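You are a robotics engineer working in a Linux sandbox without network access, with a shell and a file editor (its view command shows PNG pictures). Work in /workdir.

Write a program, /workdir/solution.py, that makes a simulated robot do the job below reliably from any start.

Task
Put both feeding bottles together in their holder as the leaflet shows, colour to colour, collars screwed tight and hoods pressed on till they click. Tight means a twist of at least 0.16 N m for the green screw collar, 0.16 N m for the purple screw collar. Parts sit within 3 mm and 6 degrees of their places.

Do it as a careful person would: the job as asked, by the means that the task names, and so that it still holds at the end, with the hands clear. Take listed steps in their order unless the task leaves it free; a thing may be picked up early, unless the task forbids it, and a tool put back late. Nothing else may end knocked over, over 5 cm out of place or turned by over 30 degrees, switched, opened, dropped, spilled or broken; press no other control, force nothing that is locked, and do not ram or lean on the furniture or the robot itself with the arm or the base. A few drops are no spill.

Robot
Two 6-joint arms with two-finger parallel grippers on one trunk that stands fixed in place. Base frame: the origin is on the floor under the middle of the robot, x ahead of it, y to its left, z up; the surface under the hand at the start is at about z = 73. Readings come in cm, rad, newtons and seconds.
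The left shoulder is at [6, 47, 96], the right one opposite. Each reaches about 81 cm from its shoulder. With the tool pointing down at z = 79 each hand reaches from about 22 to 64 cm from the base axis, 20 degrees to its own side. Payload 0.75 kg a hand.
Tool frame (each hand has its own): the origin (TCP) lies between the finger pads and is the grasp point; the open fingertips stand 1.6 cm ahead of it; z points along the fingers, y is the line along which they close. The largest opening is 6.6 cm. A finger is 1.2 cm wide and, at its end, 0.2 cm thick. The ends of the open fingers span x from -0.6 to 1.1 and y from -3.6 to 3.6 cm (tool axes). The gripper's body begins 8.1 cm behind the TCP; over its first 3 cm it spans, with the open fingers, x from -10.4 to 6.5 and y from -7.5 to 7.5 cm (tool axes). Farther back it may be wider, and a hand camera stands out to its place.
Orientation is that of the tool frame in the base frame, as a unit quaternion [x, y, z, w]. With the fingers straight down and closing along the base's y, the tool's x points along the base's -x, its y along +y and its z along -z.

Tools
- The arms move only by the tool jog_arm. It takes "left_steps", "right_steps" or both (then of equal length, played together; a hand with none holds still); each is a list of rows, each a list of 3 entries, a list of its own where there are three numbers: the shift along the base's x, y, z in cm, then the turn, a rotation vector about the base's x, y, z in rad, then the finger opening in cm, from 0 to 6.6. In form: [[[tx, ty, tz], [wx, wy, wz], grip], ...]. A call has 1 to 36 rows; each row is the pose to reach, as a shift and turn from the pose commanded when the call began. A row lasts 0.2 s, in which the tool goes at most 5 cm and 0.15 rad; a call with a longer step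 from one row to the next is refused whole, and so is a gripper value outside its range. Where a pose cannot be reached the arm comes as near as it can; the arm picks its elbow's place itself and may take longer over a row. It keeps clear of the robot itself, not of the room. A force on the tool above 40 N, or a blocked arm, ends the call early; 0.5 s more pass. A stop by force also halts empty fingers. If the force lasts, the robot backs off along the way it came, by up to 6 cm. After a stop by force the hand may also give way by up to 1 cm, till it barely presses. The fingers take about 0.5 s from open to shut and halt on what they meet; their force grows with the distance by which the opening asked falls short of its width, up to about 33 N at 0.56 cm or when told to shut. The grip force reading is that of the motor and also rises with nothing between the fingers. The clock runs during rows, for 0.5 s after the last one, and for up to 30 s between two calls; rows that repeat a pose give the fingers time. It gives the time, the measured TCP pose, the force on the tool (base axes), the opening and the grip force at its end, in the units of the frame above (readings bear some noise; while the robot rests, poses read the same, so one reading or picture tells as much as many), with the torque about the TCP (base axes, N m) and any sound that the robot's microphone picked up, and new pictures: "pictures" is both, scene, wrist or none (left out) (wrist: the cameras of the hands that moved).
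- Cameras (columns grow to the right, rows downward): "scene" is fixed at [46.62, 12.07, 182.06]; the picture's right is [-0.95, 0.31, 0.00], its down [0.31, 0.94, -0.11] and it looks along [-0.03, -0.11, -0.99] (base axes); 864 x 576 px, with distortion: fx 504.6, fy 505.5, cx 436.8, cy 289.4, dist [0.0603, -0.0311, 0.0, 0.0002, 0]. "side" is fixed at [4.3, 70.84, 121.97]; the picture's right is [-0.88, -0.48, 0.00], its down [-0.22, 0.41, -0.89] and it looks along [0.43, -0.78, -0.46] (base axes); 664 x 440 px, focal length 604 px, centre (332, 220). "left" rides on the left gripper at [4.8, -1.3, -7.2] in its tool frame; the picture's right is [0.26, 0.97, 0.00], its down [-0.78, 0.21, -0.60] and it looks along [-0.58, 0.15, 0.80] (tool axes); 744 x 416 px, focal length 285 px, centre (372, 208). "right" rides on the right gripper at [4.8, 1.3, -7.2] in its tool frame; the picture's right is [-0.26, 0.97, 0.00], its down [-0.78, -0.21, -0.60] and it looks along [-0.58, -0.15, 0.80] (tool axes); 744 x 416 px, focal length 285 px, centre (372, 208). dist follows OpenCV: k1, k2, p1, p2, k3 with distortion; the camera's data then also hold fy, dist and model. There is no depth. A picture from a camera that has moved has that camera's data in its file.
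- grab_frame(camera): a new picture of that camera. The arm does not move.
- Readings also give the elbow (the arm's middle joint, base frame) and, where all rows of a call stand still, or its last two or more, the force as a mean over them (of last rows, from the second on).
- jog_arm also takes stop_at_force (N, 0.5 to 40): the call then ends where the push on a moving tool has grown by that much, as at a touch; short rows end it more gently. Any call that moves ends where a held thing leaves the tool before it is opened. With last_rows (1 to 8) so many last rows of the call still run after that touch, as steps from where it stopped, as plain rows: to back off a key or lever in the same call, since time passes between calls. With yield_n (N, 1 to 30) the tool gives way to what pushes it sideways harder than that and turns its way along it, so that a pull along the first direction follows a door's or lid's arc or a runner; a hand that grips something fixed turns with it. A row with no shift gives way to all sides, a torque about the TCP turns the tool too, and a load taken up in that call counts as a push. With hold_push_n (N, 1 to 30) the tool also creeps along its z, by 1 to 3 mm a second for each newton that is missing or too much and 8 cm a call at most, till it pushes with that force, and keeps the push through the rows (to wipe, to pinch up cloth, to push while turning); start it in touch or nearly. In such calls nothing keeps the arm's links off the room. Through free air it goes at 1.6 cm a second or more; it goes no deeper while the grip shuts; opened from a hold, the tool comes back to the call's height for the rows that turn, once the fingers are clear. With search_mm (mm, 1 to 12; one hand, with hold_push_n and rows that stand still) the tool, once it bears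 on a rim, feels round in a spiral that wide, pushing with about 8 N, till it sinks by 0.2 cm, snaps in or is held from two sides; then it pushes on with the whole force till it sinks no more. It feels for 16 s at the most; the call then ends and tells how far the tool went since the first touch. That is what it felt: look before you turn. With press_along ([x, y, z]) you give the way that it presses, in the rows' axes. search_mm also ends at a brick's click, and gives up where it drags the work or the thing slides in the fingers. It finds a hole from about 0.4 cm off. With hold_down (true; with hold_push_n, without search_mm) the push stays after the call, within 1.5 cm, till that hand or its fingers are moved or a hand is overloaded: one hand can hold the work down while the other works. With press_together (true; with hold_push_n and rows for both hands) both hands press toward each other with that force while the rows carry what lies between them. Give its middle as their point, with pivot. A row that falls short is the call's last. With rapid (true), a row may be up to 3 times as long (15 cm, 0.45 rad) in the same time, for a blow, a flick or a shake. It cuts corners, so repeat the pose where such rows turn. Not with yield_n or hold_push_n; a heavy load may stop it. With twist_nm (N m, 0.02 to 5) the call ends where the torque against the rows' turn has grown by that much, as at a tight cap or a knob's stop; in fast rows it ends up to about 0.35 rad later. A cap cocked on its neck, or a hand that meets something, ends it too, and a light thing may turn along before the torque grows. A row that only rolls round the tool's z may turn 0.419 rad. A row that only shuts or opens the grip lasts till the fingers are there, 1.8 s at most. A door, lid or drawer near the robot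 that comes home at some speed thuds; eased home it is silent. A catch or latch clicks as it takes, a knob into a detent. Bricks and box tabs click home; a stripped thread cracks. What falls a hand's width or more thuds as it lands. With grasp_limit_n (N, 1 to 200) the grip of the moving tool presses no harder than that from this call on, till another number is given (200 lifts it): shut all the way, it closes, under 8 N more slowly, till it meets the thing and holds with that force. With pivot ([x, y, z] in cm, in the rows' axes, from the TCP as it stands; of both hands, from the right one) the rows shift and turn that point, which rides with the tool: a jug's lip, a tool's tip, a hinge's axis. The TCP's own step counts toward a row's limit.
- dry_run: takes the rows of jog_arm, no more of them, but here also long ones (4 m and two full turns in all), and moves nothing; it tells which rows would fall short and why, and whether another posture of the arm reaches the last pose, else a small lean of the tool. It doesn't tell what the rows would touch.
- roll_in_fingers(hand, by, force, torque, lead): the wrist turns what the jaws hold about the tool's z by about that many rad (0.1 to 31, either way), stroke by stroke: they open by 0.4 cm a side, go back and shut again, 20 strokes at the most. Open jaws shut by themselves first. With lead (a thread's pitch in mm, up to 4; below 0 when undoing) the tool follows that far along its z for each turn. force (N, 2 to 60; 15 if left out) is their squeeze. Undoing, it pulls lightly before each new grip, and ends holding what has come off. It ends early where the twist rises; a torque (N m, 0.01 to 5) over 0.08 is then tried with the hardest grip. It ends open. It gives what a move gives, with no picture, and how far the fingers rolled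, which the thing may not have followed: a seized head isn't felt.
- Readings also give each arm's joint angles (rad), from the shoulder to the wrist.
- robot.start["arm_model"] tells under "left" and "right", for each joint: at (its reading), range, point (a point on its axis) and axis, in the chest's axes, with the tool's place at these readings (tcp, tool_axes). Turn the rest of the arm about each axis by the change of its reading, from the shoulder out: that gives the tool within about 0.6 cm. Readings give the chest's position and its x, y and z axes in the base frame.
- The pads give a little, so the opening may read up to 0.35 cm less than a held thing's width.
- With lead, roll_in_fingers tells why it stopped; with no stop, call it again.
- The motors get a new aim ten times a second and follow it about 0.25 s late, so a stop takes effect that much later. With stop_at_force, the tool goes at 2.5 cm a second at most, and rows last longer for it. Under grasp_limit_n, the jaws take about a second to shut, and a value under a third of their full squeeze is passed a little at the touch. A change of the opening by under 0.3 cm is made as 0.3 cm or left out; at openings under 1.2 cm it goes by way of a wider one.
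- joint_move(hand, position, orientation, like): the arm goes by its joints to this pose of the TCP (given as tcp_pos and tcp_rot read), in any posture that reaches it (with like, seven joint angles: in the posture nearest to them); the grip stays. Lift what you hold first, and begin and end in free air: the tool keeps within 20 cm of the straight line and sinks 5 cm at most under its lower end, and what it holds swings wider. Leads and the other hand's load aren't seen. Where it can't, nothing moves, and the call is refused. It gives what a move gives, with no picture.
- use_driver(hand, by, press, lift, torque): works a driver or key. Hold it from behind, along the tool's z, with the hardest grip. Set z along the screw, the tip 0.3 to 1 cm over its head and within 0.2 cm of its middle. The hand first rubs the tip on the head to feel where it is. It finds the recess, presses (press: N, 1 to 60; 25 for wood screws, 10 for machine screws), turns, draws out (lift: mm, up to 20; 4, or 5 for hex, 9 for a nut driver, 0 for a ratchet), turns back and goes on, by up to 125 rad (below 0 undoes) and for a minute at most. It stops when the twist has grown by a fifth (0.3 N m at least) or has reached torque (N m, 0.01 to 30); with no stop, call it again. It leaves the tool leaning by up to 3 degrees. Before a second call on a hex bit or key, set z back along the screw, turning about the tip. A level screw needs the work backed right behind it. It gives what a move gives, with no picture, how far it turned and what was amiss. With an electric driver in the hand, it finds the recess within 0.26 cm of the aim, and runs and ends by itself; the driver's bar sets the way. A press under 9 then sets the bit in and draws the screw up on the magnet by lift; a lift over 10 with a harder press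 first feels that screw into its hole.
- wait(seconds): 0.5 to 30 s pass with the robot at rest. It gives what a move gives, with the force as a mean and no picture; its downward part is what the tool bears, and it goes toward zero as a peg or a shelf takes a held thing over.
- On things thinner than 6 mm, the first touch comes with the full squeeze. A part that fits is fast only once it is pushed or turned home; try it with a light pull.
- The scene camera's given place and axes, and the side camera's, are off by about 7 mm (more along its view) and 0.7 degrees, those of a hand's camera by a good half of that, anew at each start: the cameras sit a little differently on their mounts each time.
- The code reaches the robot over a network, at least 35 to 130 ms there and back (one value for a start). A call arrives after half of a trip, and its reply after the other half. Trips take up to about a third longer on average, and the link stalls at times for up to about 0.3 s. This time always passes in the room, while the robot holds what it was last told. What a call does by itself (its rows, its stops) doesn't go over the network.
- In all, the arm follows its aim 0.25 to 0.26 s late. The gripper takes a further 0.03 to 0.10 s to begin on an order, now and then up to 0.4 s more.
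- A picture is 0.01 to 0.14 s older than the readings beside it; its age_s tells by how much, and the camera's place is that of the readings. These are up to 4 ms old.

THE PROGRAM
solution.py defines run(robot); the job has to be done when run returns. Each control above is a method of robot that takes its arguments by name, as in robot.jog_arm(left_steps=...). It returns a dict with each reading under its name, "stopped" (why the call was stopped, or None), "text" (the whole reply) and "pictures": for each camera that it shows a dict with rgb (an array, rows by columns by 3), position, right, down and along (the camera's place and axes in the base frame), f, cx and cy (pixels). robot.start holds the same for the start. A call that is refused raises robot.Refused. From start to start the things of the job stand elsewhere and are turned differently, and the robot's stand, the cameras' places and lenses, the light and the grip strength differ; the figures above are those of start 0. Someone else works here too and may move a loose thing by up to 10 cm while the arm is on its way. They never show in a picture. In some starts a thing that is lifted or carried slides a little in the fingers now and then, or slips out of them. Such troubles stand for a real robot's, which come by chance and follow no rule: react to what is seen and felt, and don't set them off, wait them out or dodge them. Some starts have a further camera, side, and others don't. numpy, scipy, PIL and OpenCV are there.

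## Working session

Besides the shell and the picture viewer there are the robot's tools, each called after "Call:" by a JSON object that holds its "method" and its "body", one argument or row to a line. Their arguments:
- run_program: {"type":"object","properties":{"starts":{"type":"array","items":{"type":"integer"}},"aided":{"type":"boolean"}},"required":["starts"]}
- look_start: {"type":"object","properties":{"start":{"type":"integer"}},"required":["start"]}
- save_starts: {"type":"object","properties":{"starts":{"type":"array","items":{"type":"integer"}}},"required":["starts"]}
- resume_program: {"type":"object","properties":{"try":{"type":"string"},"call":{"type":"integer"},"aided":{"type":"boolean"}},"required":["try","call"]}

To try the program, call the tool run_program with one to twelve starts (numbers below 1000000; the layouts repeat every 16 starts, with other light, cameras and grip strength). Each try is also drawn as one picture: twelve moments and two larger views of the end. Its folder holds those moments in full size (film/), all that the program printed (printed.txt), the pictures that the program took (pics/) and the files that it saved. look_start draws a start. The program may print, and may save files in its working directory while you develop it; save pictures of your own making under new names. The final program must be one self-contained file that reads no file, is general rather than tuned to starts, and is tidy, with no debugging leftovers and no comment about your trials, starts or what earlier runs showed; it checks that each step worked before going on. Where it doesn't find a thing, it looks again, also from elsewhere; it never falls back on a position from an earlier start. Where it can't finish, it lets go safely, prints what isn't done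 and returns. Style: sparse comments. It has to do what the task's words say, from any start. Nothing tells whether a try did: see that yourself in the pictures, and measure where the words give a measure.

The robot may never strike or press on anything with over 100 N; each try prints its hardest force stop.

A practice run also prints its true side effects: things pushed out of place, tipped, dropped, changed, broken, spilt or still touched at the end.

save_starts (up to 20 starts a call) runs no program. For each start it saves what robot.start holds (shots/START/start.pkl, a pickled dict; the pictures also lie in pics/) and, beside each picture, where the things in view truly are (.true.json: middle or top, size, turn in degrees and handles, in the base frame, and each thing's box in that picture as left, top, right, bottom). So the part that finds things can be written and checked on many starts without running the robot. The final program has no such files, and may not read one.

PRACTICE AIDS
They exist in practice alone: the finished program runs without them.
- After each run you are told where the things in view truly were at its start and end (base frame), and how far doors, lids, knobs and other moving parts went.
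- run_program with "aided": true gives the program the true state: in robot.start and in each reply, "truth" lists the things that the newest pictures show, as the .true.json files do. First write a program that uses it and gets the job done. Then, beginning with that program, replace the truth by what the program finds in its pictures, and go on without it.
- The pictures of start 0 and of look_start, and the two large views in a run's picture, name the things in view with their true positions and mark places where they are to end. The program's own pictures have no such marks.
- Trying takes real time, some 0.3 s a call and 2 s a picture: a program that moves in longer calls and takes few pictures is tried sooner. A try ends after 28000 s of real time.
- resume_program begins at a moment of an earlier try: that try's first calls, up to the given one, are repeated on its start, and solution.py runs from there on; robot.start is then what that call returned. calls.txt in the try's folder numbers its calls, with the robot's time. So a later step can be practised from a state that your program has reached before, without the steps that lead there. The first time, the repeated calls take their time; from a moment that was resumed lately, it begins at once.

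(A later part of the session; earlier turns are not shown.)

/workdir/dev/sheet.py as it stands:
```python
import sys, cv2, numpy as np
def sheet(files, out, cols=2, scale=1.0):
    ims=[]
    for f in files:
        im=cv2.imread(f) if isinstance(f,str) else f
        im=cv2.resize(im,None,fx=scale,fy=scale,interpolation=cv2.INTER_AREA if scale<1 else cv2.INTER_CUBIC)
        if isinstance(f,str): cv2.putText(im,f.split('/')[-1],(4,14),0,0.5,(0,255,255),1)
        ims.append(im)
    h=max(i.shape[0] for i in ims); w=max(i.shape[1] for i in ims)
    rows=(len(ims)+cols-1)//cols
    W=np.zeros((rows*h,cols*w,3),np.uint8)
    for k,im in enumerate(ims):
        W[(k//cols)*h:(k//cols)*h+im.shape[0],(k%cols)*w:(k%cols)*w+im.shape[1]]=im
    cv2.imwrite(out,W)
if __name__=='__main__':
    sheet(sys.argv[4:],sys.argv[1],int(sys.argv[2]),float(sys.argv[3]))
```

View /tmp/a.png

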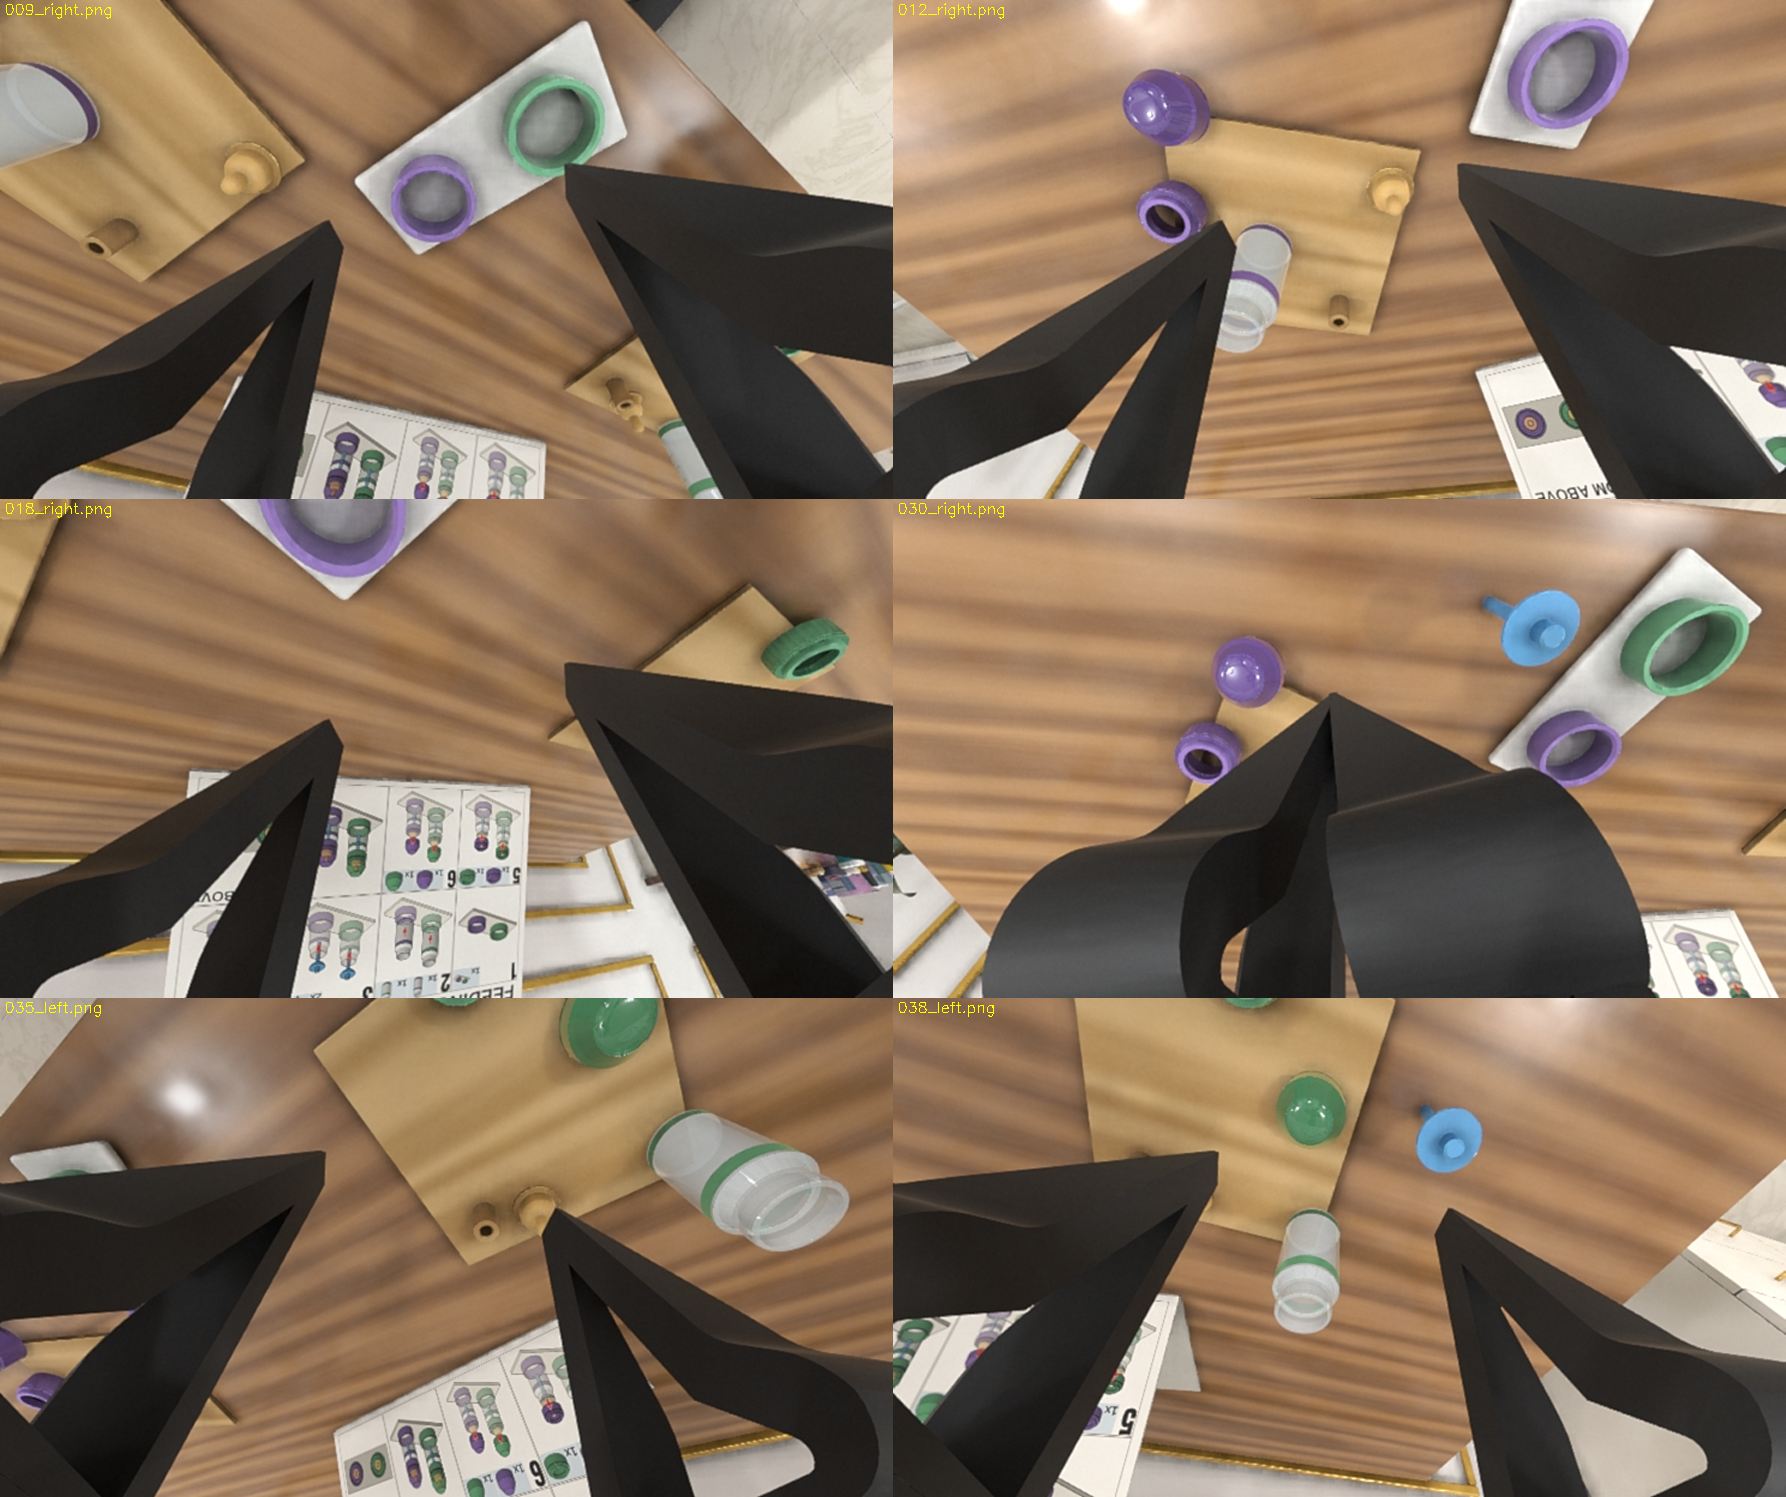

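```bash
cd /workdir; python3 - <<'EOF'
import cv2, json, numpy as np, sys
sys.path.insert(0,'dev')
from sheet import sheet
# biggest side-view crops of every part
best={}
for s in range(16):
    d=json.load(open(f'shots/{s}/pics/000_side.true.json'))
    im=cv2.imread(f'shots/{s}/pics/000_side.png')
    for t in d['things']:
        b=t['box']; a=(b[2]-b[0])*(b[3]-b[1])
        if b[0]>2 and b[1]>2 and b[2]<660 and b[3]<436 and t['tilt']==0:
            best.setdefault(t['name'],[]).append((a,s,b))
ims=[]
for n in ['green banded bottle','blue vent tube','amber teat','green screw collar','green teat hood','twin bottle holder']:
    a,s,b=sorted(best[n])[-1]
    im=cv2.imread(f'shots/{s}/pics/000_side.png')
    cx,cy=(b[0]+b[2])/2,(b[1]+b[3])/2; h=max(b[2]-b[0],b[3]-b[1])/2+6
    M=np.array([[560/2/h,0,280-cx*280/h],[0,280/h,280-cy*280/h]])
    ims.append(cv2.warpAffine(im,M,(560,560),flags=cv2.INTER_CUBIC)); print(n,s,b)
sheet(ims,'/tmp/a.png',3)
EOF
```

```text
Traceback (most recent call last):
  File "<stdin>", line 10, in <module>
KeyError: 'box'
```

View /tmp/a.png

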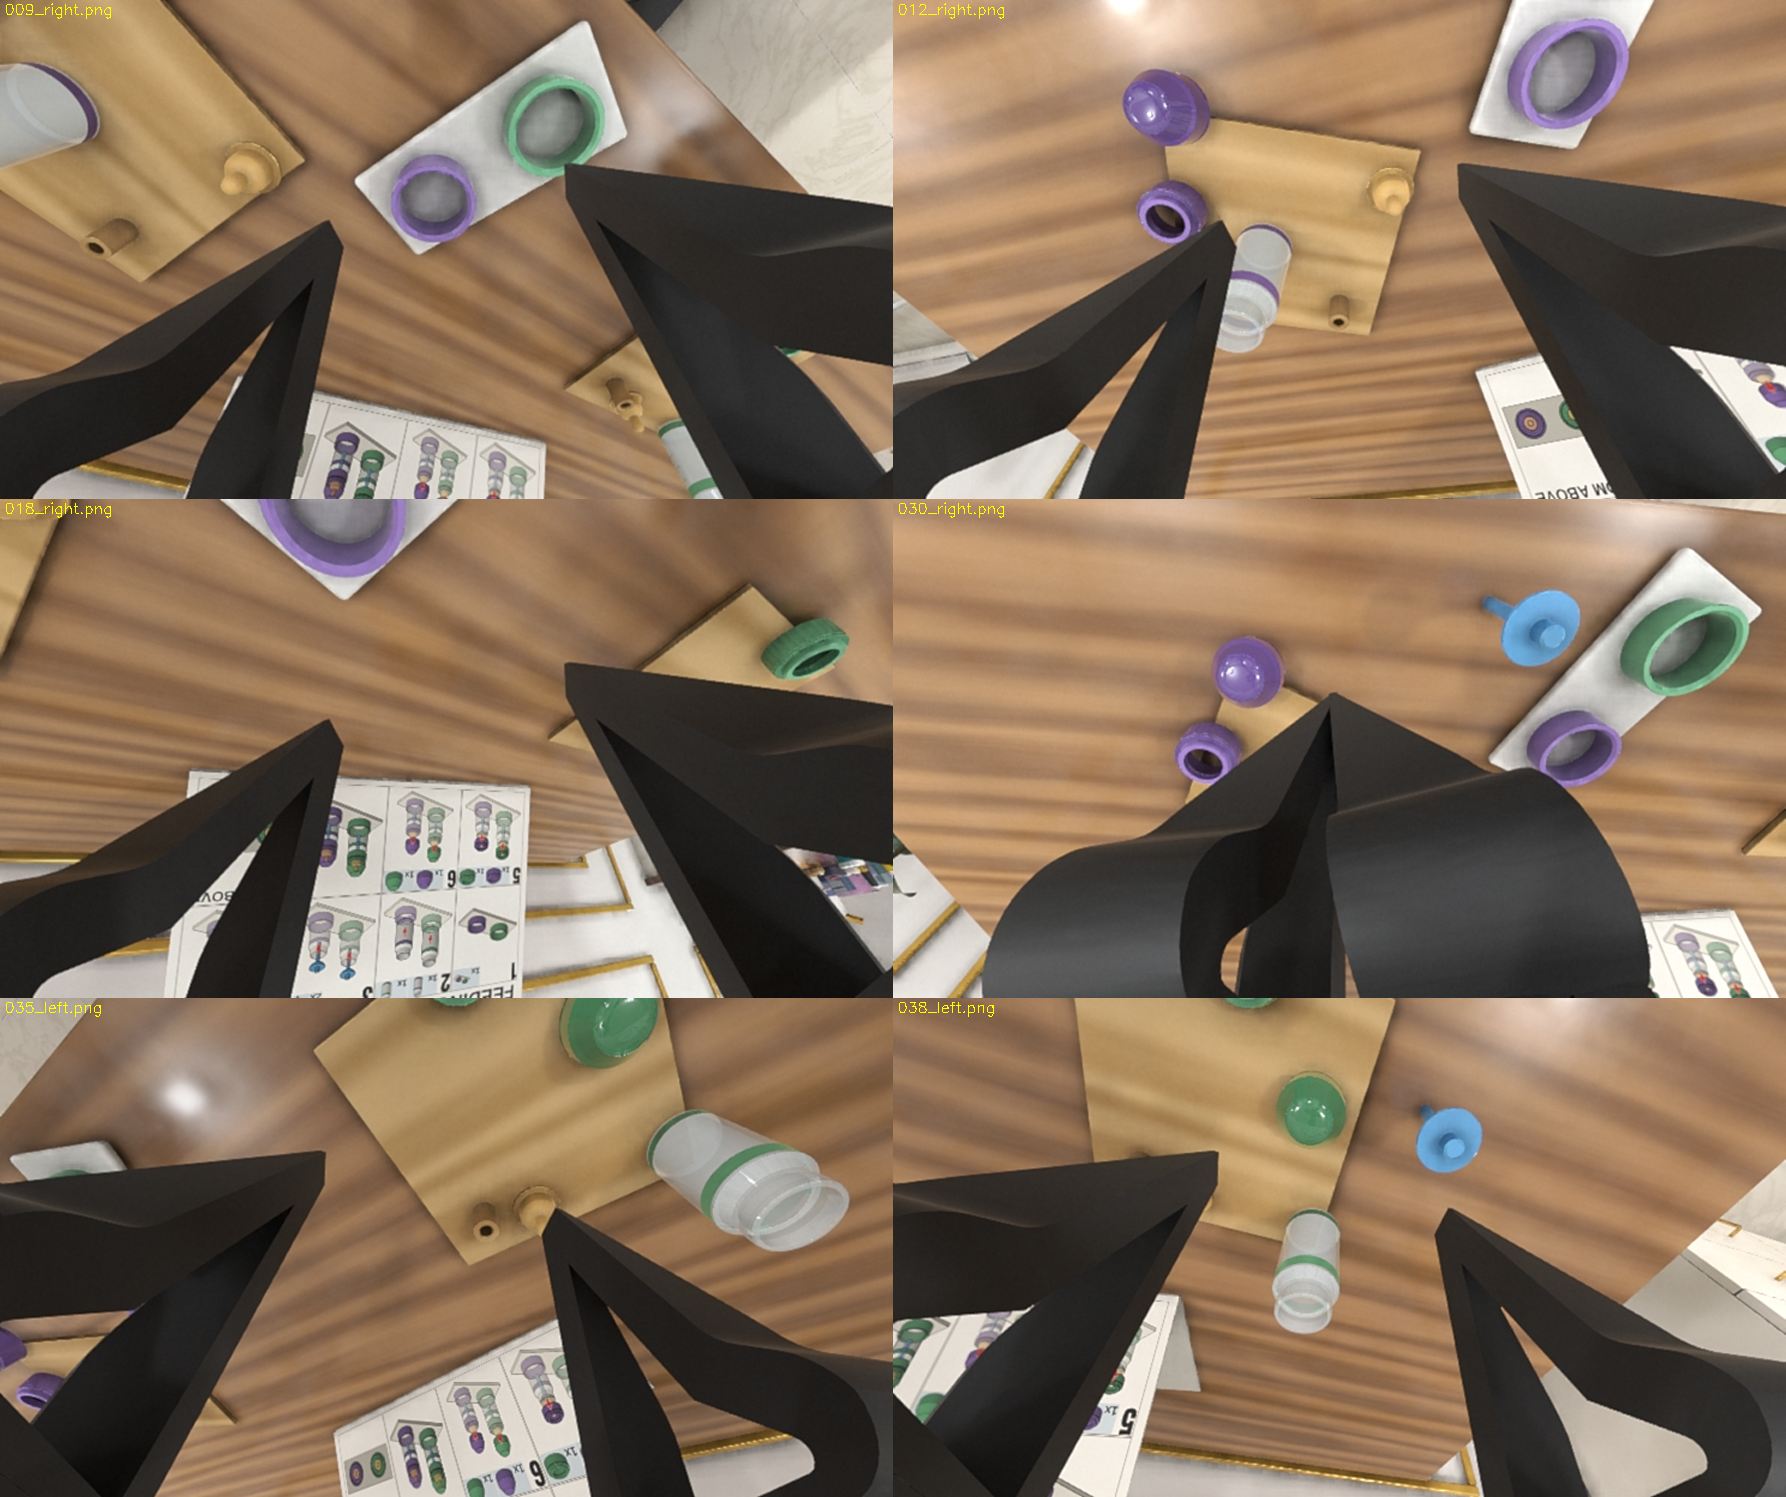

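```bash
cd /workdir; python3 - <<'EOF'
import cv2, json, numpy as np, sys
sys.path.insert(0,'dev')
from sheet import sheet
best={}
for s in range(16):
    d=json.load(open(f'shots/{s}/pics/000_side.true.json'))
    for t in d['things']:
        if 'box' not in t: continue
        b=t['box']; a=(b[2]-b[0])*(b[3]-b[1])
        if b[0]>2 and b[1]>2 and b[2]<660 and b[3]<436 and t['tilt']==0:
            best.setdefault(t['name'],[]).append((a,s,b))
ims=[]
for n in ['green banded bottle','blue vent tube','amber teat','green screw collar','green teat hood','twin bottle holder']:
    a,s,b=sorted(best[n])[-1]
    im=cv2.imread(f'shots/{s}/pics/000_side.png')
    cx,cy=(b[0]+b[2])/2,(b[1]+b[3])/2; h=max(b[2]-b[0],b[3]-b[1])/2+6
    M=np.array([[240/h,0,240-cx*240/h],[0,240/h,240-cy*240/h]])
    ims.append(cv2.warpAffine(im,M,(480,480),flags=cv2.INTER_CUBIC)); print(n,s,b)
sheet(ims,'/tmp/a.png',3)
EOF
```

```text
green banded bottle 0 [85, 260, 139, 353]
blue vent tube 14 [499, 309, 539, 392]
amber teat 13 [508, 364, 547, 409]
green screw collar 3 [160, 362, 209, 407]
green teat hood 3 [243, 358, 290, 412]
twin bottle holder 0 [330, 192, 439, 254]
```

View /tmp/a.png

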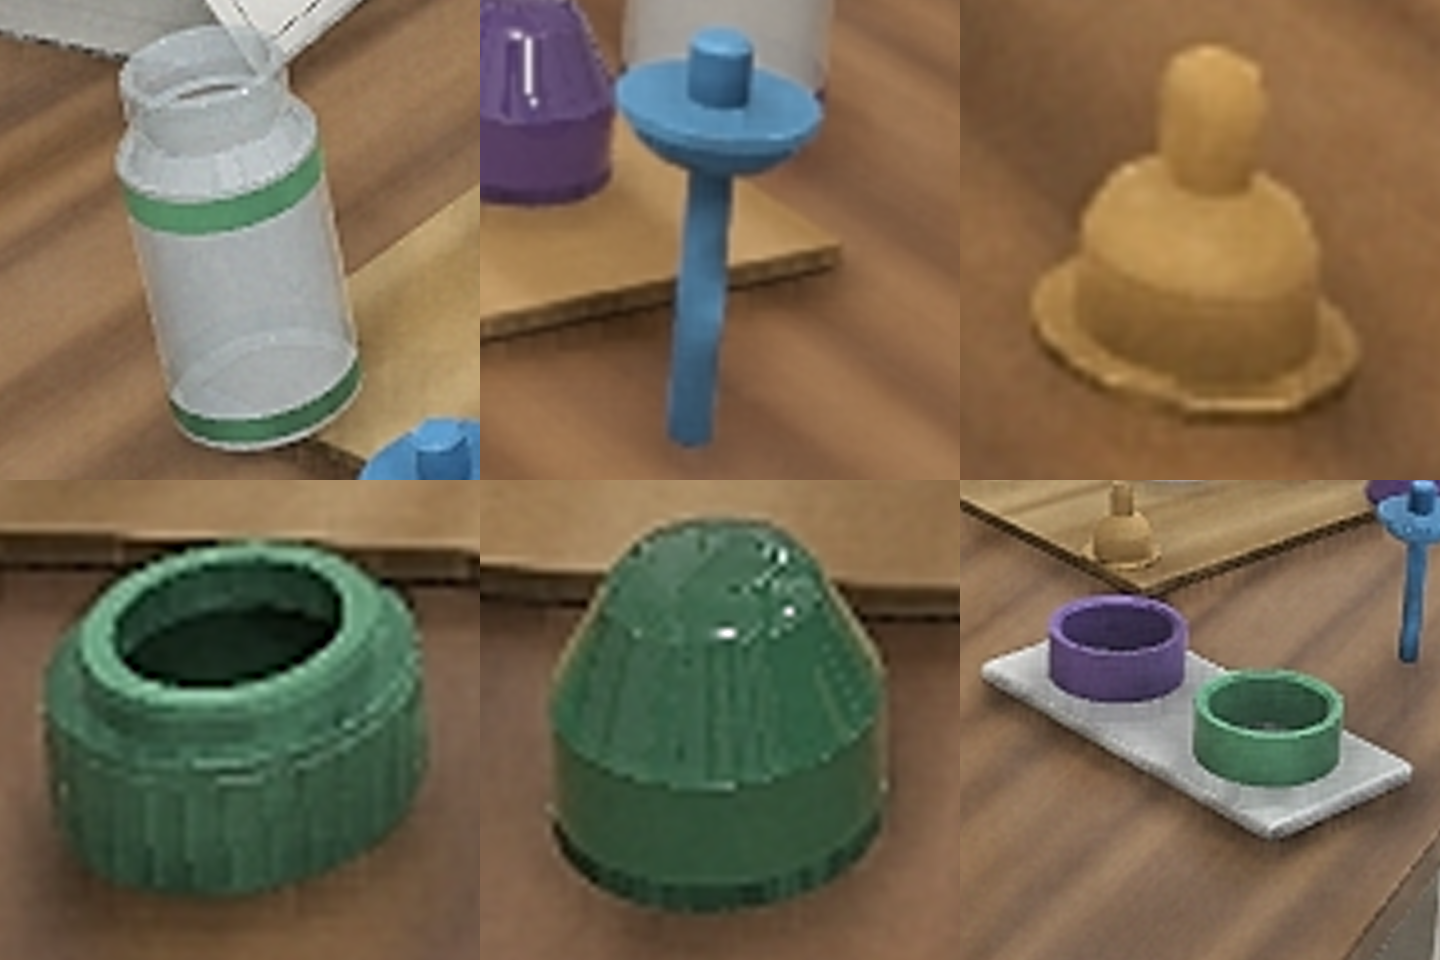

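```bash
cd /workdir
cat > dev/fit0.py <<'EOF'
import numpy as np, cv2
from scipy.spatial.transform import Rotation as Rot

def unit(v): return v/ (np.linalg.norm(v,axis=-1,keepdims=True)+1e-12)
def pose(R,p):
    T=np.eye(4); T[:3,:3]=R; T[:3,3]=p; return T
def inv(T): return pose(T[:3,:3].T,-T[:3,:3].T@T[:3,3])
def rot(w): return cv2.Rodrigues(np.asarray(w,float))[0]
def rotvec(R): return Rot.from_matrix(R).as_rotvec()
def apply(T,P): return P@T[:3,:3].T+T[:3,3]
def step(x): return pose(rot(x[3:]),x[:3])

class Lathe:
    def __init__(s, profile, creases=(), bands=()):
        s.p=np.array(profile,float); s.creases=creases; s.bands=bands
        s.d=np.diff(s.p,axis=0)
        s.n=unit(np.stack([s.d[:,1],-s.d[:,0]],1))
    def hits(s,P,D,lo,hi):
        r0,z0=s.p[:-1].T; dr,dz=s.d.T
        dz=np.where(abs(dz)<1e-3,1e-3,dz); k=dr/dz
        a0=r0+k*(P[:,2:]-z0); a1=k*D[:,2:]
        A=(D[:,:2]**2).sum(1)[:,None]-a1**2
        B=(P[:,:2]*D[:,:2]).sum(1)[:,None]-a0*a1
        C=(P[:,:2]**2).sum(1)[:,None]-a0**2
        disc=B*B-A*C; root=np.sqrt(np.maximum(disc,0)); out=False
        for t in ((-B+root)/A,(-B-root)/A):
            u=(P[:,2:]+t*D[:,2:]-z0)/dz
            out=out|((disc>0)&(t>lo)&(t<hi)&(u>=0)&(u<=1))
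        return out.any(1)
    def outline(s,c,gap):
        rho,phi=np.hypot(c[0],c[1])+1e-9,np.arctan2(c[1],c[0])
        off=s.n[:,0]*s.p[:-1,0]+s.n[:,1]*(s.p[:-1,1]-c[2])
        rows=[]
        def ring(r,z):
            n=max(8,int(2*np.pi*r/gap)); return (np.arange(n)+.5)*2*np.pi/n
        for i in range(1,len(s.p)-1):
            r,z=s.p[i]; a=ring(r,z)
            fa,fb=(s.n[j,0]*rho*np.cos(a)>off[j] for j in (i-1,i))
            convex=s.d[i-1,0]*s.d[i,1]-s.d[i-1,1]*s.d[i,0]>0
            n=unit(s.n[i-1]+s.n[i])
            for m,kind in ((( fa!=fb)&convex,0),(fa&fb&(i in s.creases),1)):
                rows+=[(r,z,b,n[0],n[1],0,0,1,kind,i) for b in a[m]]
        for i,(n,d) in enumerate(zip(s.n,s.d)):
            if abs(off[i])<abs(n[0])*rho and n[0]>0:
                a=np.arccos(off[i]/(n[0]*rho)); m=max(1,round(np.hypot(*d)/gap))
                for t in (np.arange(m)+.5)/m:
                    r,z=s.p[i]+t*d
                    rows+=[(r,z,b,n[0],n[1],*unit(d),0,0,i+t) for b in (a,-a)]
        for j,(r,z,up) in enumerate(s.bands):
            a=ring(r,z)
            rows+=[(r,z,b,0.02,up,0,0,1,2,100+j) for b in a[rho*np.cos(a)>r*1.5]]
        r,z,a,nr,nz,tr,tz,ta,kind,idx=np.array(rows).T
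        co,si=np.cos(a+phi),np.sin(a+phi)
        P=np.stack([r*co,r*si,z],1); N=np.stack([nr*co,nr*si,nz],1)
        T=np.stack([tr*co-ta*si,tr*si+ta*co,tz],1)
        Q=P+0.02*N+0.02*(kind==2)[:,None]*np.stack([co,si,0*co],1); D=unit(c-Q)
        keep=~s.hits(Q,D,0,1e3)
        kind[(kind==0)&s.hits(Q+.05*N,-D,0,1e3)]=1
        return P[keep],T[keep],N[keep],kind[keep].astype(int),idx[keep]

class Plate:
    def __init__(s,sx,sy,h): s.sx,s.sy,s.h=sx,sy,h
    def outline(s,c,gap):
        rows=[]
        for n,half,side in (((1,0),s.sx,s.sy),((-1,0),s.sx,s.sy),((0,1),s.sy,s.sx),((0,-1),s.sy,s.sx)):
            n=np.array([*n,0.]); t=np.array([-n[1],n[0],0])
            front=c@n>half/2
            for u in np.arange(-side/2+.6,side/2-.5,gap):
                rows.append((*(n*half/2+t*u+[0,0,0 if front else s.h]),*t,*unit(n+[0,0,-1 if front else 1]),0,0))
        a=np.array(rows); return a[:,:3],a[:,3:6],a[:,6:9],a[:,9].astype(int),a[:,10]
    def hits(s,P,D,lo,hi): return np.zeros(len(P),bool)

class View:
    def __init__(s,pic):
        rgb=pic['rgb']; s.f=np.array([pic['f'],pic.get('fy',pic['f'])]); s.c=np.array([pic['cx'],pic['cy']])-.5
        if 'dist' in pic:
            K=np.array([[s.f[0],0,s.c[0]],[0,s.f[1],s.c[1]],[0,0,1]])
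            mx,my=cv2.initUndistortRectifyMap(K,np.array(pic['dist'],float),None,K,rgb.shape[1::-1],cv2.CV_32FC1)
            rgb=cv2.remap(rgb,mx,my,cv2.INTER_CUBIC,borderMode=cv2.BORDER_REPLICATE)
        s.rgb=rgb; s.im=cv2.GaussianBlur(rgb.astype(np.float32),(0,0),.6)
        R=np.array([pic['right'],pic['down'],pic['along']]).T; u,_,v=np.linalg.svd(R)
        s.T=pose(u@v,pic['position']); s.h,s.w=rgb.shape[:2]
    def px(s,P): return P[...,:2]/np.maximum(P[...,2:],.1)*s.f+s.c
def sample(im,U):
    return cv2.remap(im,U[...,0].astype(np.float32),U[...,1].astype(np.float32),cv2.INTER_LINEAR,borderMode=cv2.BORDER_REPLICATE)

SH=dict(
 bottle=Lathe([(0,0),(2.5,0),(2.5,8.2),(1.95,9.2),(1.95,10.8),(1.7,10.8),(1.7,9.2),(0,9.2)],creases=(4,),bands=[(2.53,.3,-1),(2.53,1.,1),(2.53,7.,-1),(2.53,7.9,1)]),
 vent=Lathe([(0,0),(.4,0),(.4,6.8),(1.3,6.8),(1.6,7.4),(1.95,7.4),(1.95,7.6),(.6,7.6),(.6,8.8),(0,8.8)],creases=(6,8)),
 teat=Lathe([(0,0),(1.95,0),(1.95,.2),(1.45,.2),(1.4,1.5),(1.1,2.1),(.5,2.5),(.6,3.4),(.45,3.85),(0,4)],creases=(2,)),
 collar=Lathe([(0,0),(2.5,0),(2.5,1.7),(2.1,1.9),(2.1,2.4),(1.95,2.65),(1.55,2.65),(1.55,1.9),(0,1.9)],creases=(6,)),
 hood=Lathe([(0,0),(2.45,0),(2.45,1.9),(1.4,3.9),(.8,4.25),(0,4.3)]),
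 ring=Lathe([(0,.8),(3.2,.8),(3.2,3.5),(2.7,3.5),(2.7,.8),(0,.8)],creases=(1,2,3)),
 plate=Plate(19,8.5,.8), board=Plate(20,21,.8),
 peg=Lathe([(0,.8),(1,.8),(1,3.8),(.5,3.8),(.5,1),(0,1)],creases=(2,3)))

def items(truth):
    out=[]
    for t in truth:
        n=t['name']; c=np.array(t['centre'],float); R=rot([0,0,np.radians(t['yaw'])])
        col=next((k for k in ('green','purple','blue','amber') if k in n),None)
        if 'holder' in n:
            T=pose(R,[*c[:2],73]); out.append(('plate','white',T))
            out+= [('ring','green',T@pose(np.eye(3),[-4.5,0,0])),('ring','purple',T@pose(np.eye(3),[4.5,0,0]))]
        elif 'board' in n: out.append(('board',None,pose(R,[*c[:2],73])))
        elif t['tilt']==0 and 'leaflet' not in n:
            k=next(k for k in ('hood','collar','vent','teat','bottle') if k in n)
            out.append((k,col,pose(R,[*c[:2],t['foot_top_z'][0]])))
    return out

def contour(view,Tc,shape,To,gap=.25):
    M=inv(Tc)@To; P,T,N,kind,idx=shape.outline(inv(M)[:3,3],gap)
    X=apply(M,P); u=view.px(X); t=view.px(apply(M,P+.01*T))-u
    n=unit(np.stack([t[:,1],-t[:,0]],1)); n*=np.sign(((view.px(apply(M,P+.01*N))-u)*n).sum(1))[:,None]
    ok=(X[:,2]>2)&(u[:,0]>2)&(u[:,1]>2)&(u[:,0]<view.w-3)&(u[:,1]<view.h-3)
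    return P[ok],X[ok],u[ok],n[ok],kind[ok],idx[ok]
def draw(view,Tc,its,z=2):
    im=cv2.resize(view.rgb[...,::-1],None,fx=z,fy=z,interpolation=cv2.INTER_CUBIC)
    for k,col,To in its:
        P,X,u,n,kind,idx=contour(view,Tc,SH[k],To)
        for a,kk in zip(u,kind): cv2.circle(im,tuple(np.round(((a+.5)*z-.5)*8).astype(int)),5,[(0,0,255),(0,255,255),(255,0,255)][kk],-1,cv2.LINE_AA,3)
    return im
EOF
python3 - <<'EOF'
import sys,pickle; sys.path.insert(0,'/workdir/dev')
from fit0 import *
from sheet import sheet
L=pickle.load(open('/workdir/runs/002_start0/log.pkl','rb'))
its=items(L[0][2]['truth'])
ims=[]
for i,c in ((8,'right'),(10,'right'),(27,'left'),(29,'left')):
    v=View(L[i][2]['pictures'][c]); ims.append(draw(v,v.T,its,1))
sheet(ims,'/tmp/a.png',2)
EOF
```

```text
(no output)
```

View /tmp/a.png

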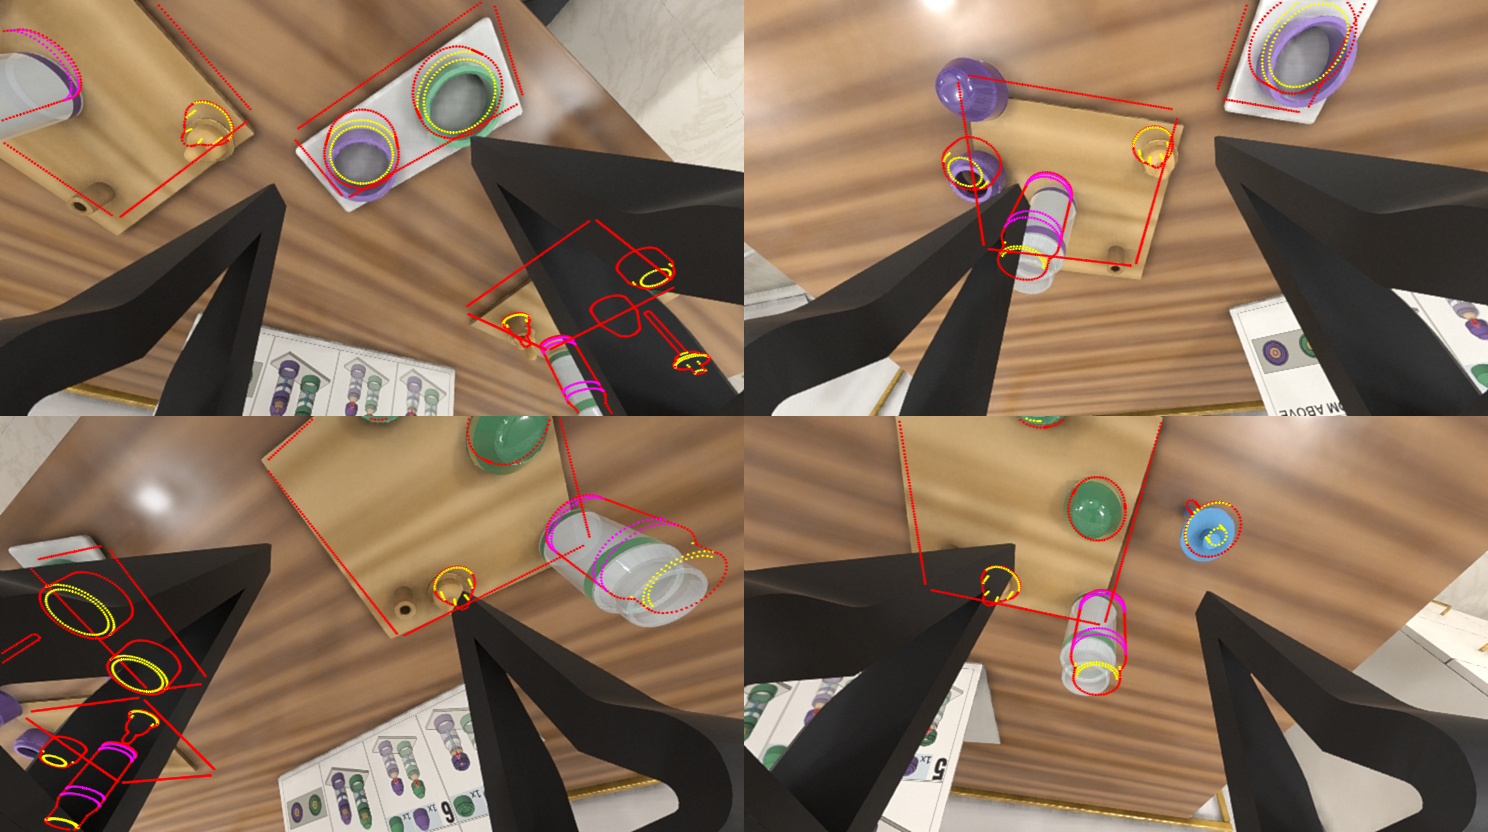

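```bash
cd /workdir; python3 - <<'EOF'
import sys,pickle,json; sys.path.insert(0,'/workdir/dev')
from fit0 import *
from sheet import sheet
def chroma(im):
    l=np.log(im+6); return np.stack([l[...,0]-l[...,1],l[...,2]-l[...,1]],-1)
H=np.zeros((4,600,600))
for s in range(16):
    st=pickle.load(open(f'shots/{s}/start.pkl','rb'))
    line=''
    for j,c in enumerate(('scene','left','right')):
        v=View(st['pictures'][c]); im=cv2.GaussianBlur(v.im,(0,0),1)
        uv=chroma(im); m=(uv[...,0]>.15)&(uv[...,1]<-.12)&(im.max(2)>60)
        w=np.median(uv[m],0); 
        line+=f' | {c} wood {w.round(2)} V {np.median(im[m][:,0]):.0f} dark {np.percentile(im.max(2),15):.0f}'
        d=(uv-w)[im.max(2)>65]
        H[j]+=np.histogram2d(d[:,1],d[:,0],600,[[-.9,1.5],[-1.5,.9]])[0]
    print(s,line)
ims=[]
for h in H[:2]:
    a=cv2.applyColorMap(np.clip(np.log1p(h)*35,0,255).astype(np.uint8),cv2.COLORMAP_JET)
    for t in np.arange(-1.5,1.6,.25):
        x=int((t+1.5)*250); y=int((t+.9)*250)
        cv2.line(a,(x,0),(x,600),(90,90,90),1); cv2.line(a,(0,y),(600,y),(90,90,90),1)
        cv2.putText(a,'%.2f'%t,(x,10),0,.35,(255,255,255)); cv2.putText(a,'%.2f'%t,(0,y),0,.35,(255,255,255))
    ims.append(a)
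sheet(ims,'/tmp/a.png',2)
EOF
```

```text
0  | scene wood [ 0.24 -0.27] V 151 dark 68 | left wood [ 0.26 -0.3 ] V 151 dark 41 | right wood [ 0.24 -0.29] V 154 dark 42
1  | scene wood [ 0.28 -0.36] V 121 dark 52 | left wood [ 0.31 -0.38] V 131 dark 33 | right wood [ 0.31 -0.38] V 128 dark 33
2  | scene wood [ 0.31 -0.39] V 179 dark 79 | left wood [ 0.31 -0.4 ] V 167 dark 42 | right wood [ 0.29 -0.39] V 155 dark 37
3  | scene wood [ 0.27 -0.28] V 144 dark 61 | left wood [ 0.22 -0.25] V 118 dark 33 | right wood [ 0.25 -0.29] V 127 dark 29
4  | scene wood [ 0.33 -0.36] V 134 dark 56 | left wood [ 0.28 -0.33] V 108 dark 26 | right wood [ 0.27 -0.34] V 122 dark 29
5  | scene wood [ 0.23 -0.29] V 172 dark 75 | left wood [ 0.22 -0.3 ] V 154 dark 38 | right wood [ 0.26 -0.34] V 188 dark 47
6  | scene wood [ 0.25 -0.29] V 116 dark 52 | left wood [ 0.3  -0.31] V 143 dark 37 | right wood [ 0.27 -0.29] V 143 dark 34
7  | scene wood [ 0.25 -0.37] V 168 dark 76 | left wood [ 0.29 -0.38] V 161 dark 40 | right wood [ 0.33 -0.41] V 194 dark 51
8  | scene wood [ 0.27 -0.31] V 131 dark 57 | left wood [ 0.26 -0.31] V 136 dark 32 | right wood [ 0.31 -0.33] V 130 dark 30
9  | scene wood [ 0.3  -0.36] V 145 dark 61 | left wood [ 0.32 -0.4 ] V 140 dark 36 | right wood [ 0.31 -0.36] V 148 dark 37
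10  | scene wood [ 0.35 -0.4 ] V 137 dark 58 | left wood [ 0.34 -0.38] V 125 dark 30 | right wood [ 0.29 -0.34] V 145 dark 36
11  | scene wood [ 0.24 -0.24] V 163 dark 82 | left wood [ 0.24 -0.24] V 141 dark 39 | right wood [ 0.26 -0.27] V 134 dark 32
12  | scene wood [ 0.27 -0.33] V 125 dark 56 | left wood [ 0.29 -0.36] V 150 dark 38 | right wood [ 0.28 -0.36] V 134 dark 37
13  | scene wood [ 0.34 -0.4 ] V 137 dark 57 | left wood [ 0.29 -0.37] V 136 dark 33 | right wood [ 0.3  -0.39] V 161 dark 43
14  | scene wood [ 0.27 -0.34] V 164 dark 68 | left wood [ 0.26 -0.32] V 142 dark 37 | right wood [ 0.33 -0.36] V 148 dark 37
15  | scene wood [ 0.27 -0.34] V 144 dark 70 | left wood [ 0.28 -0.34] V 148 dark 36 | right wood [ 0.26 -0.35] V 146 dark 40
```

View /tmp/a.png

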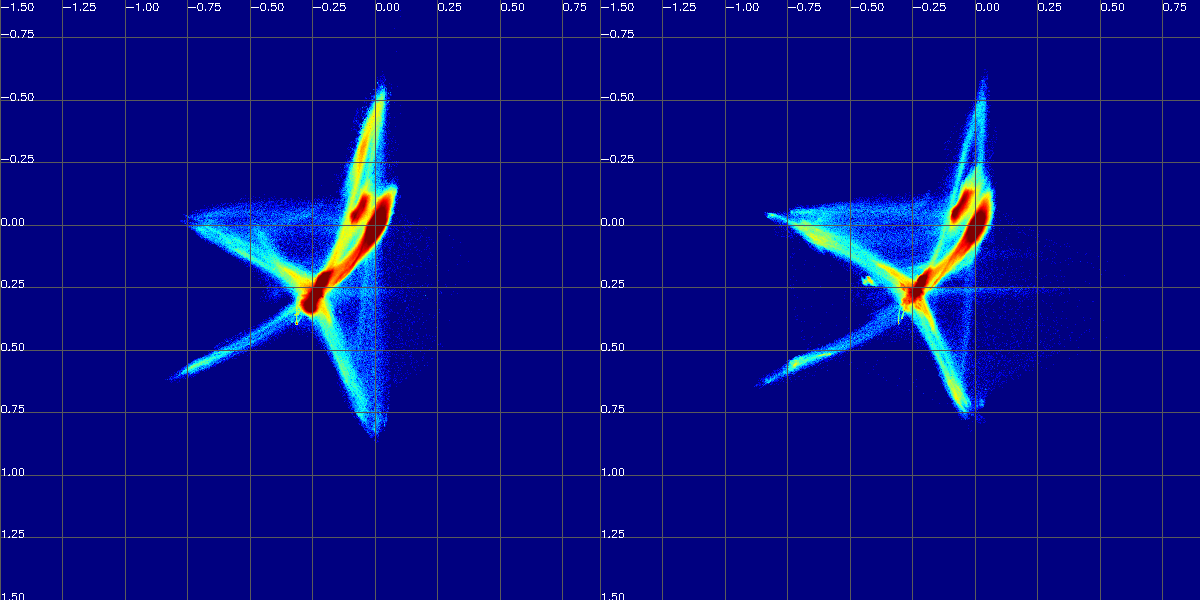

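```bash
cd /workdir; python3 - <<'EOF'
import pickle, numpy as np
for s in (0,5,9,15):
    m=pickle.load(open(f'shots/{s}/start.pkl','rb'))['arm_model']
    for h in m:
        p=np.array(m[h]['point']); print(s,h,p[1],np.linalg.norm(p[3]-p[1]).round(2),np.linalg.norm(p[5]-p[3]).round(2),np.linalg.norm(p[5]-m[h]['tcp']).round(2), (np.arctan2(np.hypot(*(p[3]-p[1])[:2]),p[3,2])-m[h]['at'][1]).round(4))
EOF
cat > dev/kin0.py <<'EOF'
import numpy as np
from scipy.spatial.transform import Rotation as Rot
def Rz(a): c,s=np.cos(a),np.sin(a); return np.array([[c,-s,0],[s,c,0],[0,0,1.]])
def Ry(a): c,s=np.cos(a),np.sin(a); return np.array([[c,0,s],[0,1,0],[-s,0,c]])
SH0={'left':np.array([6,47,96.]),'right':np.array([6,-47,96.])}
SG={'left':np.array([-1,1,1,-1,1,-1]),'right':np.ones(6)}
def canon(h,q): return np.delete(q,2)*SG[h]
def fk(h,a):
    R0=Rz(a[0]); R1=R0@Ry(a[1]); R2=R1@Ry(a[2]); R3=R2@Rz(a[3]); R4=R3@Ry(a[4]); R5=R4@Rz(a[5])
    S=SH0[h]; E=S+R1@[5.955,0,30]; W=E+R2@[0,0,30]; p=W+R5@[0,0,20]
    T=np.eye(4); T[:3,:3]=R5; T[:3,3]=p
    ax=np.array([R0[:,2],R1[:,1],R2[:,1],R3[:,2],R4[:,1],R5[:,2]]); pts=np.array([S,S,E,W,W,W])
    return T,ax,pts
def ik(h,R,p):
    W=p-20*R[:,2]-SH0[h]; a0=np.arctan2(W[1],W[0]); r=np.hypot(W[0],W[1]); d=np.hypot(r,W[2]); l1=np.hypot(5.955,30); b=np.arctan2(5.955,30)
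    if d>l1+30-.3: return None
    a1=np.arctan2(r,W[2])-np.arccos((l1*l1+d*d-900)/(2*l1*d))-b
    a2=np.pi-np.arccos((l1*l1+900-d*d)/(2*l1*30))+b
    M=(Rz(a0)@Ry(a1+a2)).T@R
    a=np.array([a0,a1,a2,np.arctan2(M[1,2],M[0,2]),np.arccos(M[2,2]),np.arctan2(M[2,1],-M[2,0])])
    if a[1]>1.2 or abs(a[3])>1.4 or a[4]>2.15 or a[4]<.25 or abs(a[5])>3: return None
    return a
EOF
cat dev/kin0.py > solution.py; cat >> solution.py <<'EOF'
import pickle
LOG=[]
def run(robot):
    rng=np.random.default_rng(int(robot.start['left_tcp_pos'][2]*100))
    LOG.append(('start', {}, robot.start))
    cmd = {h: [np.array(robot.start[h+'_tcp_pos']), Rot.from_quat(robot.start[h+'_tcp_rot'])] for h in ('left','right')}
    def go(h, p, R, grip=6.6, pic='wrist'):
        R=Rot.from_matrix(R); p=np.array(p,float)
        d = p-cmd[h][0]; w = (R*cmd[h][1].inv()).as_rotvec()
        n = int(max(np.linalg.norm(d)/3, np.linalg.norm(w)/0.13, 1))+1
        rows = [[list(d*(i+1)/n), list(w*(i+1)/n), grip] for i in range(n)]
        rows += [rows[-1]]*2
        r = robot.jog_arm(**{h+'_steps': rows}, pictures=pic)
        cmd[h] = [p, R]
        LOG.append(('jog_arm',dict(hand=h,p=p,R=R.as_matrix()),r))
        if r['stopped']: print(r['stopped'])
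    tr=robot.start['truth']
    D=Ry(np.pi)
    def park(h):
        s=1 if h=='left' else -1
        go(h,[28,s*45,100],D,pic='none')
    park('left'); park('right')
    LOG.append(('grab',{},robot.grab_frame(camera='scene')))
    for h,s in (('right',-1),('left',1)):
        things=[t for t in tr if 'holder' in t['name'] or (t['centre'][1]*s>0 and 'leaflet' not in t['name'] and 'board' not in t['name'])]
        for t in things:
            for rep in range(7 if 'holder' in t['name'] else 3):
                for k in range(3000):
                    c=np.array(t['centre']); az=np.arctan2(*(c-SH0[h])[1::-1])
                    R=Rz(az+rng.uniform(-.7,.7))@Ry(-rng.uniform(-.2,.75))@Rz(rng.uniform(-1.2,1.2)*(rep!=0))@D
                    dist=rng.uniform(12,16) if rep<2 and k<1500 else rng.uniform(16,28)
                    p=c-R@(np.array([4.8,-1.3*s,-7.2])+dist*np.array([-.35,.1*s,.93]))
                    pts=np.array([p+R@v for v in [(0,3.6,1.6),(0,-3.6,1.6),(7,0,-7),(-10,7,-8),(-10,-7,-8),(3,7,-8),(3,-7,-8),(0,4.5,-3),(0,-4.5,-3)]])
                    if pts[:,2].min()<78.5 or p[0]>60 or ik(h,R,p) is None: continue
                    if any(np.any((np.linalg.norm(pts[:,:2]-o['centre'][:2],axis=1)<7.5)&(pts[:,2]<o['foot_top_z'][1]+2.5)) for o in tr if 'board' not in o['name'] and 'leaflet' not in o['name']): continue
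                    if abs((Rot.from_matrix(R)*cmd[h][1].inv()).magnitude())>2: continue
                    break
                else: continue
                go(h,[*cmd[h][0][:2],max(cmd[h][0][2],91)],cmd[h][1].as_matrix(),pic='none') if cmd[h][0][2]<91 else None
                if p[2]<91: go(h,[*p[:2],91],R,pic='none')
                go(h,p,R)
        go(h,[*cmd[h][0][:2],96],cmd[h][1].as_matrix(),pic='none')
        park(h)
    pickle.dump(LOG, open('log.pkl','wb'))
EOF
```

```text
0 left [ 6. 47.  0.] 30.59 29.99 19.98 0.1962
0 right [  6. -47.   0.] 30.58 30.0 19.97 0.196
5 left [ 6. 47.  0.] 30.59 30.0 19.98 0.1958
5 right [  6. -47.   0.] 30.59 30.0 19.97 0.196
9 left [ 6. 47.  0.] 30.59 30.0 19.97 0.1958
9 right [  6. -47.   0.] 30.58 30.0 19.96 0.1959
15 left [ 6. 47.  0.] 30.58 30.01 19.97 0.1958
15 right [  6. -47.   0.] 30.59 29.99 19.98 0.196
```

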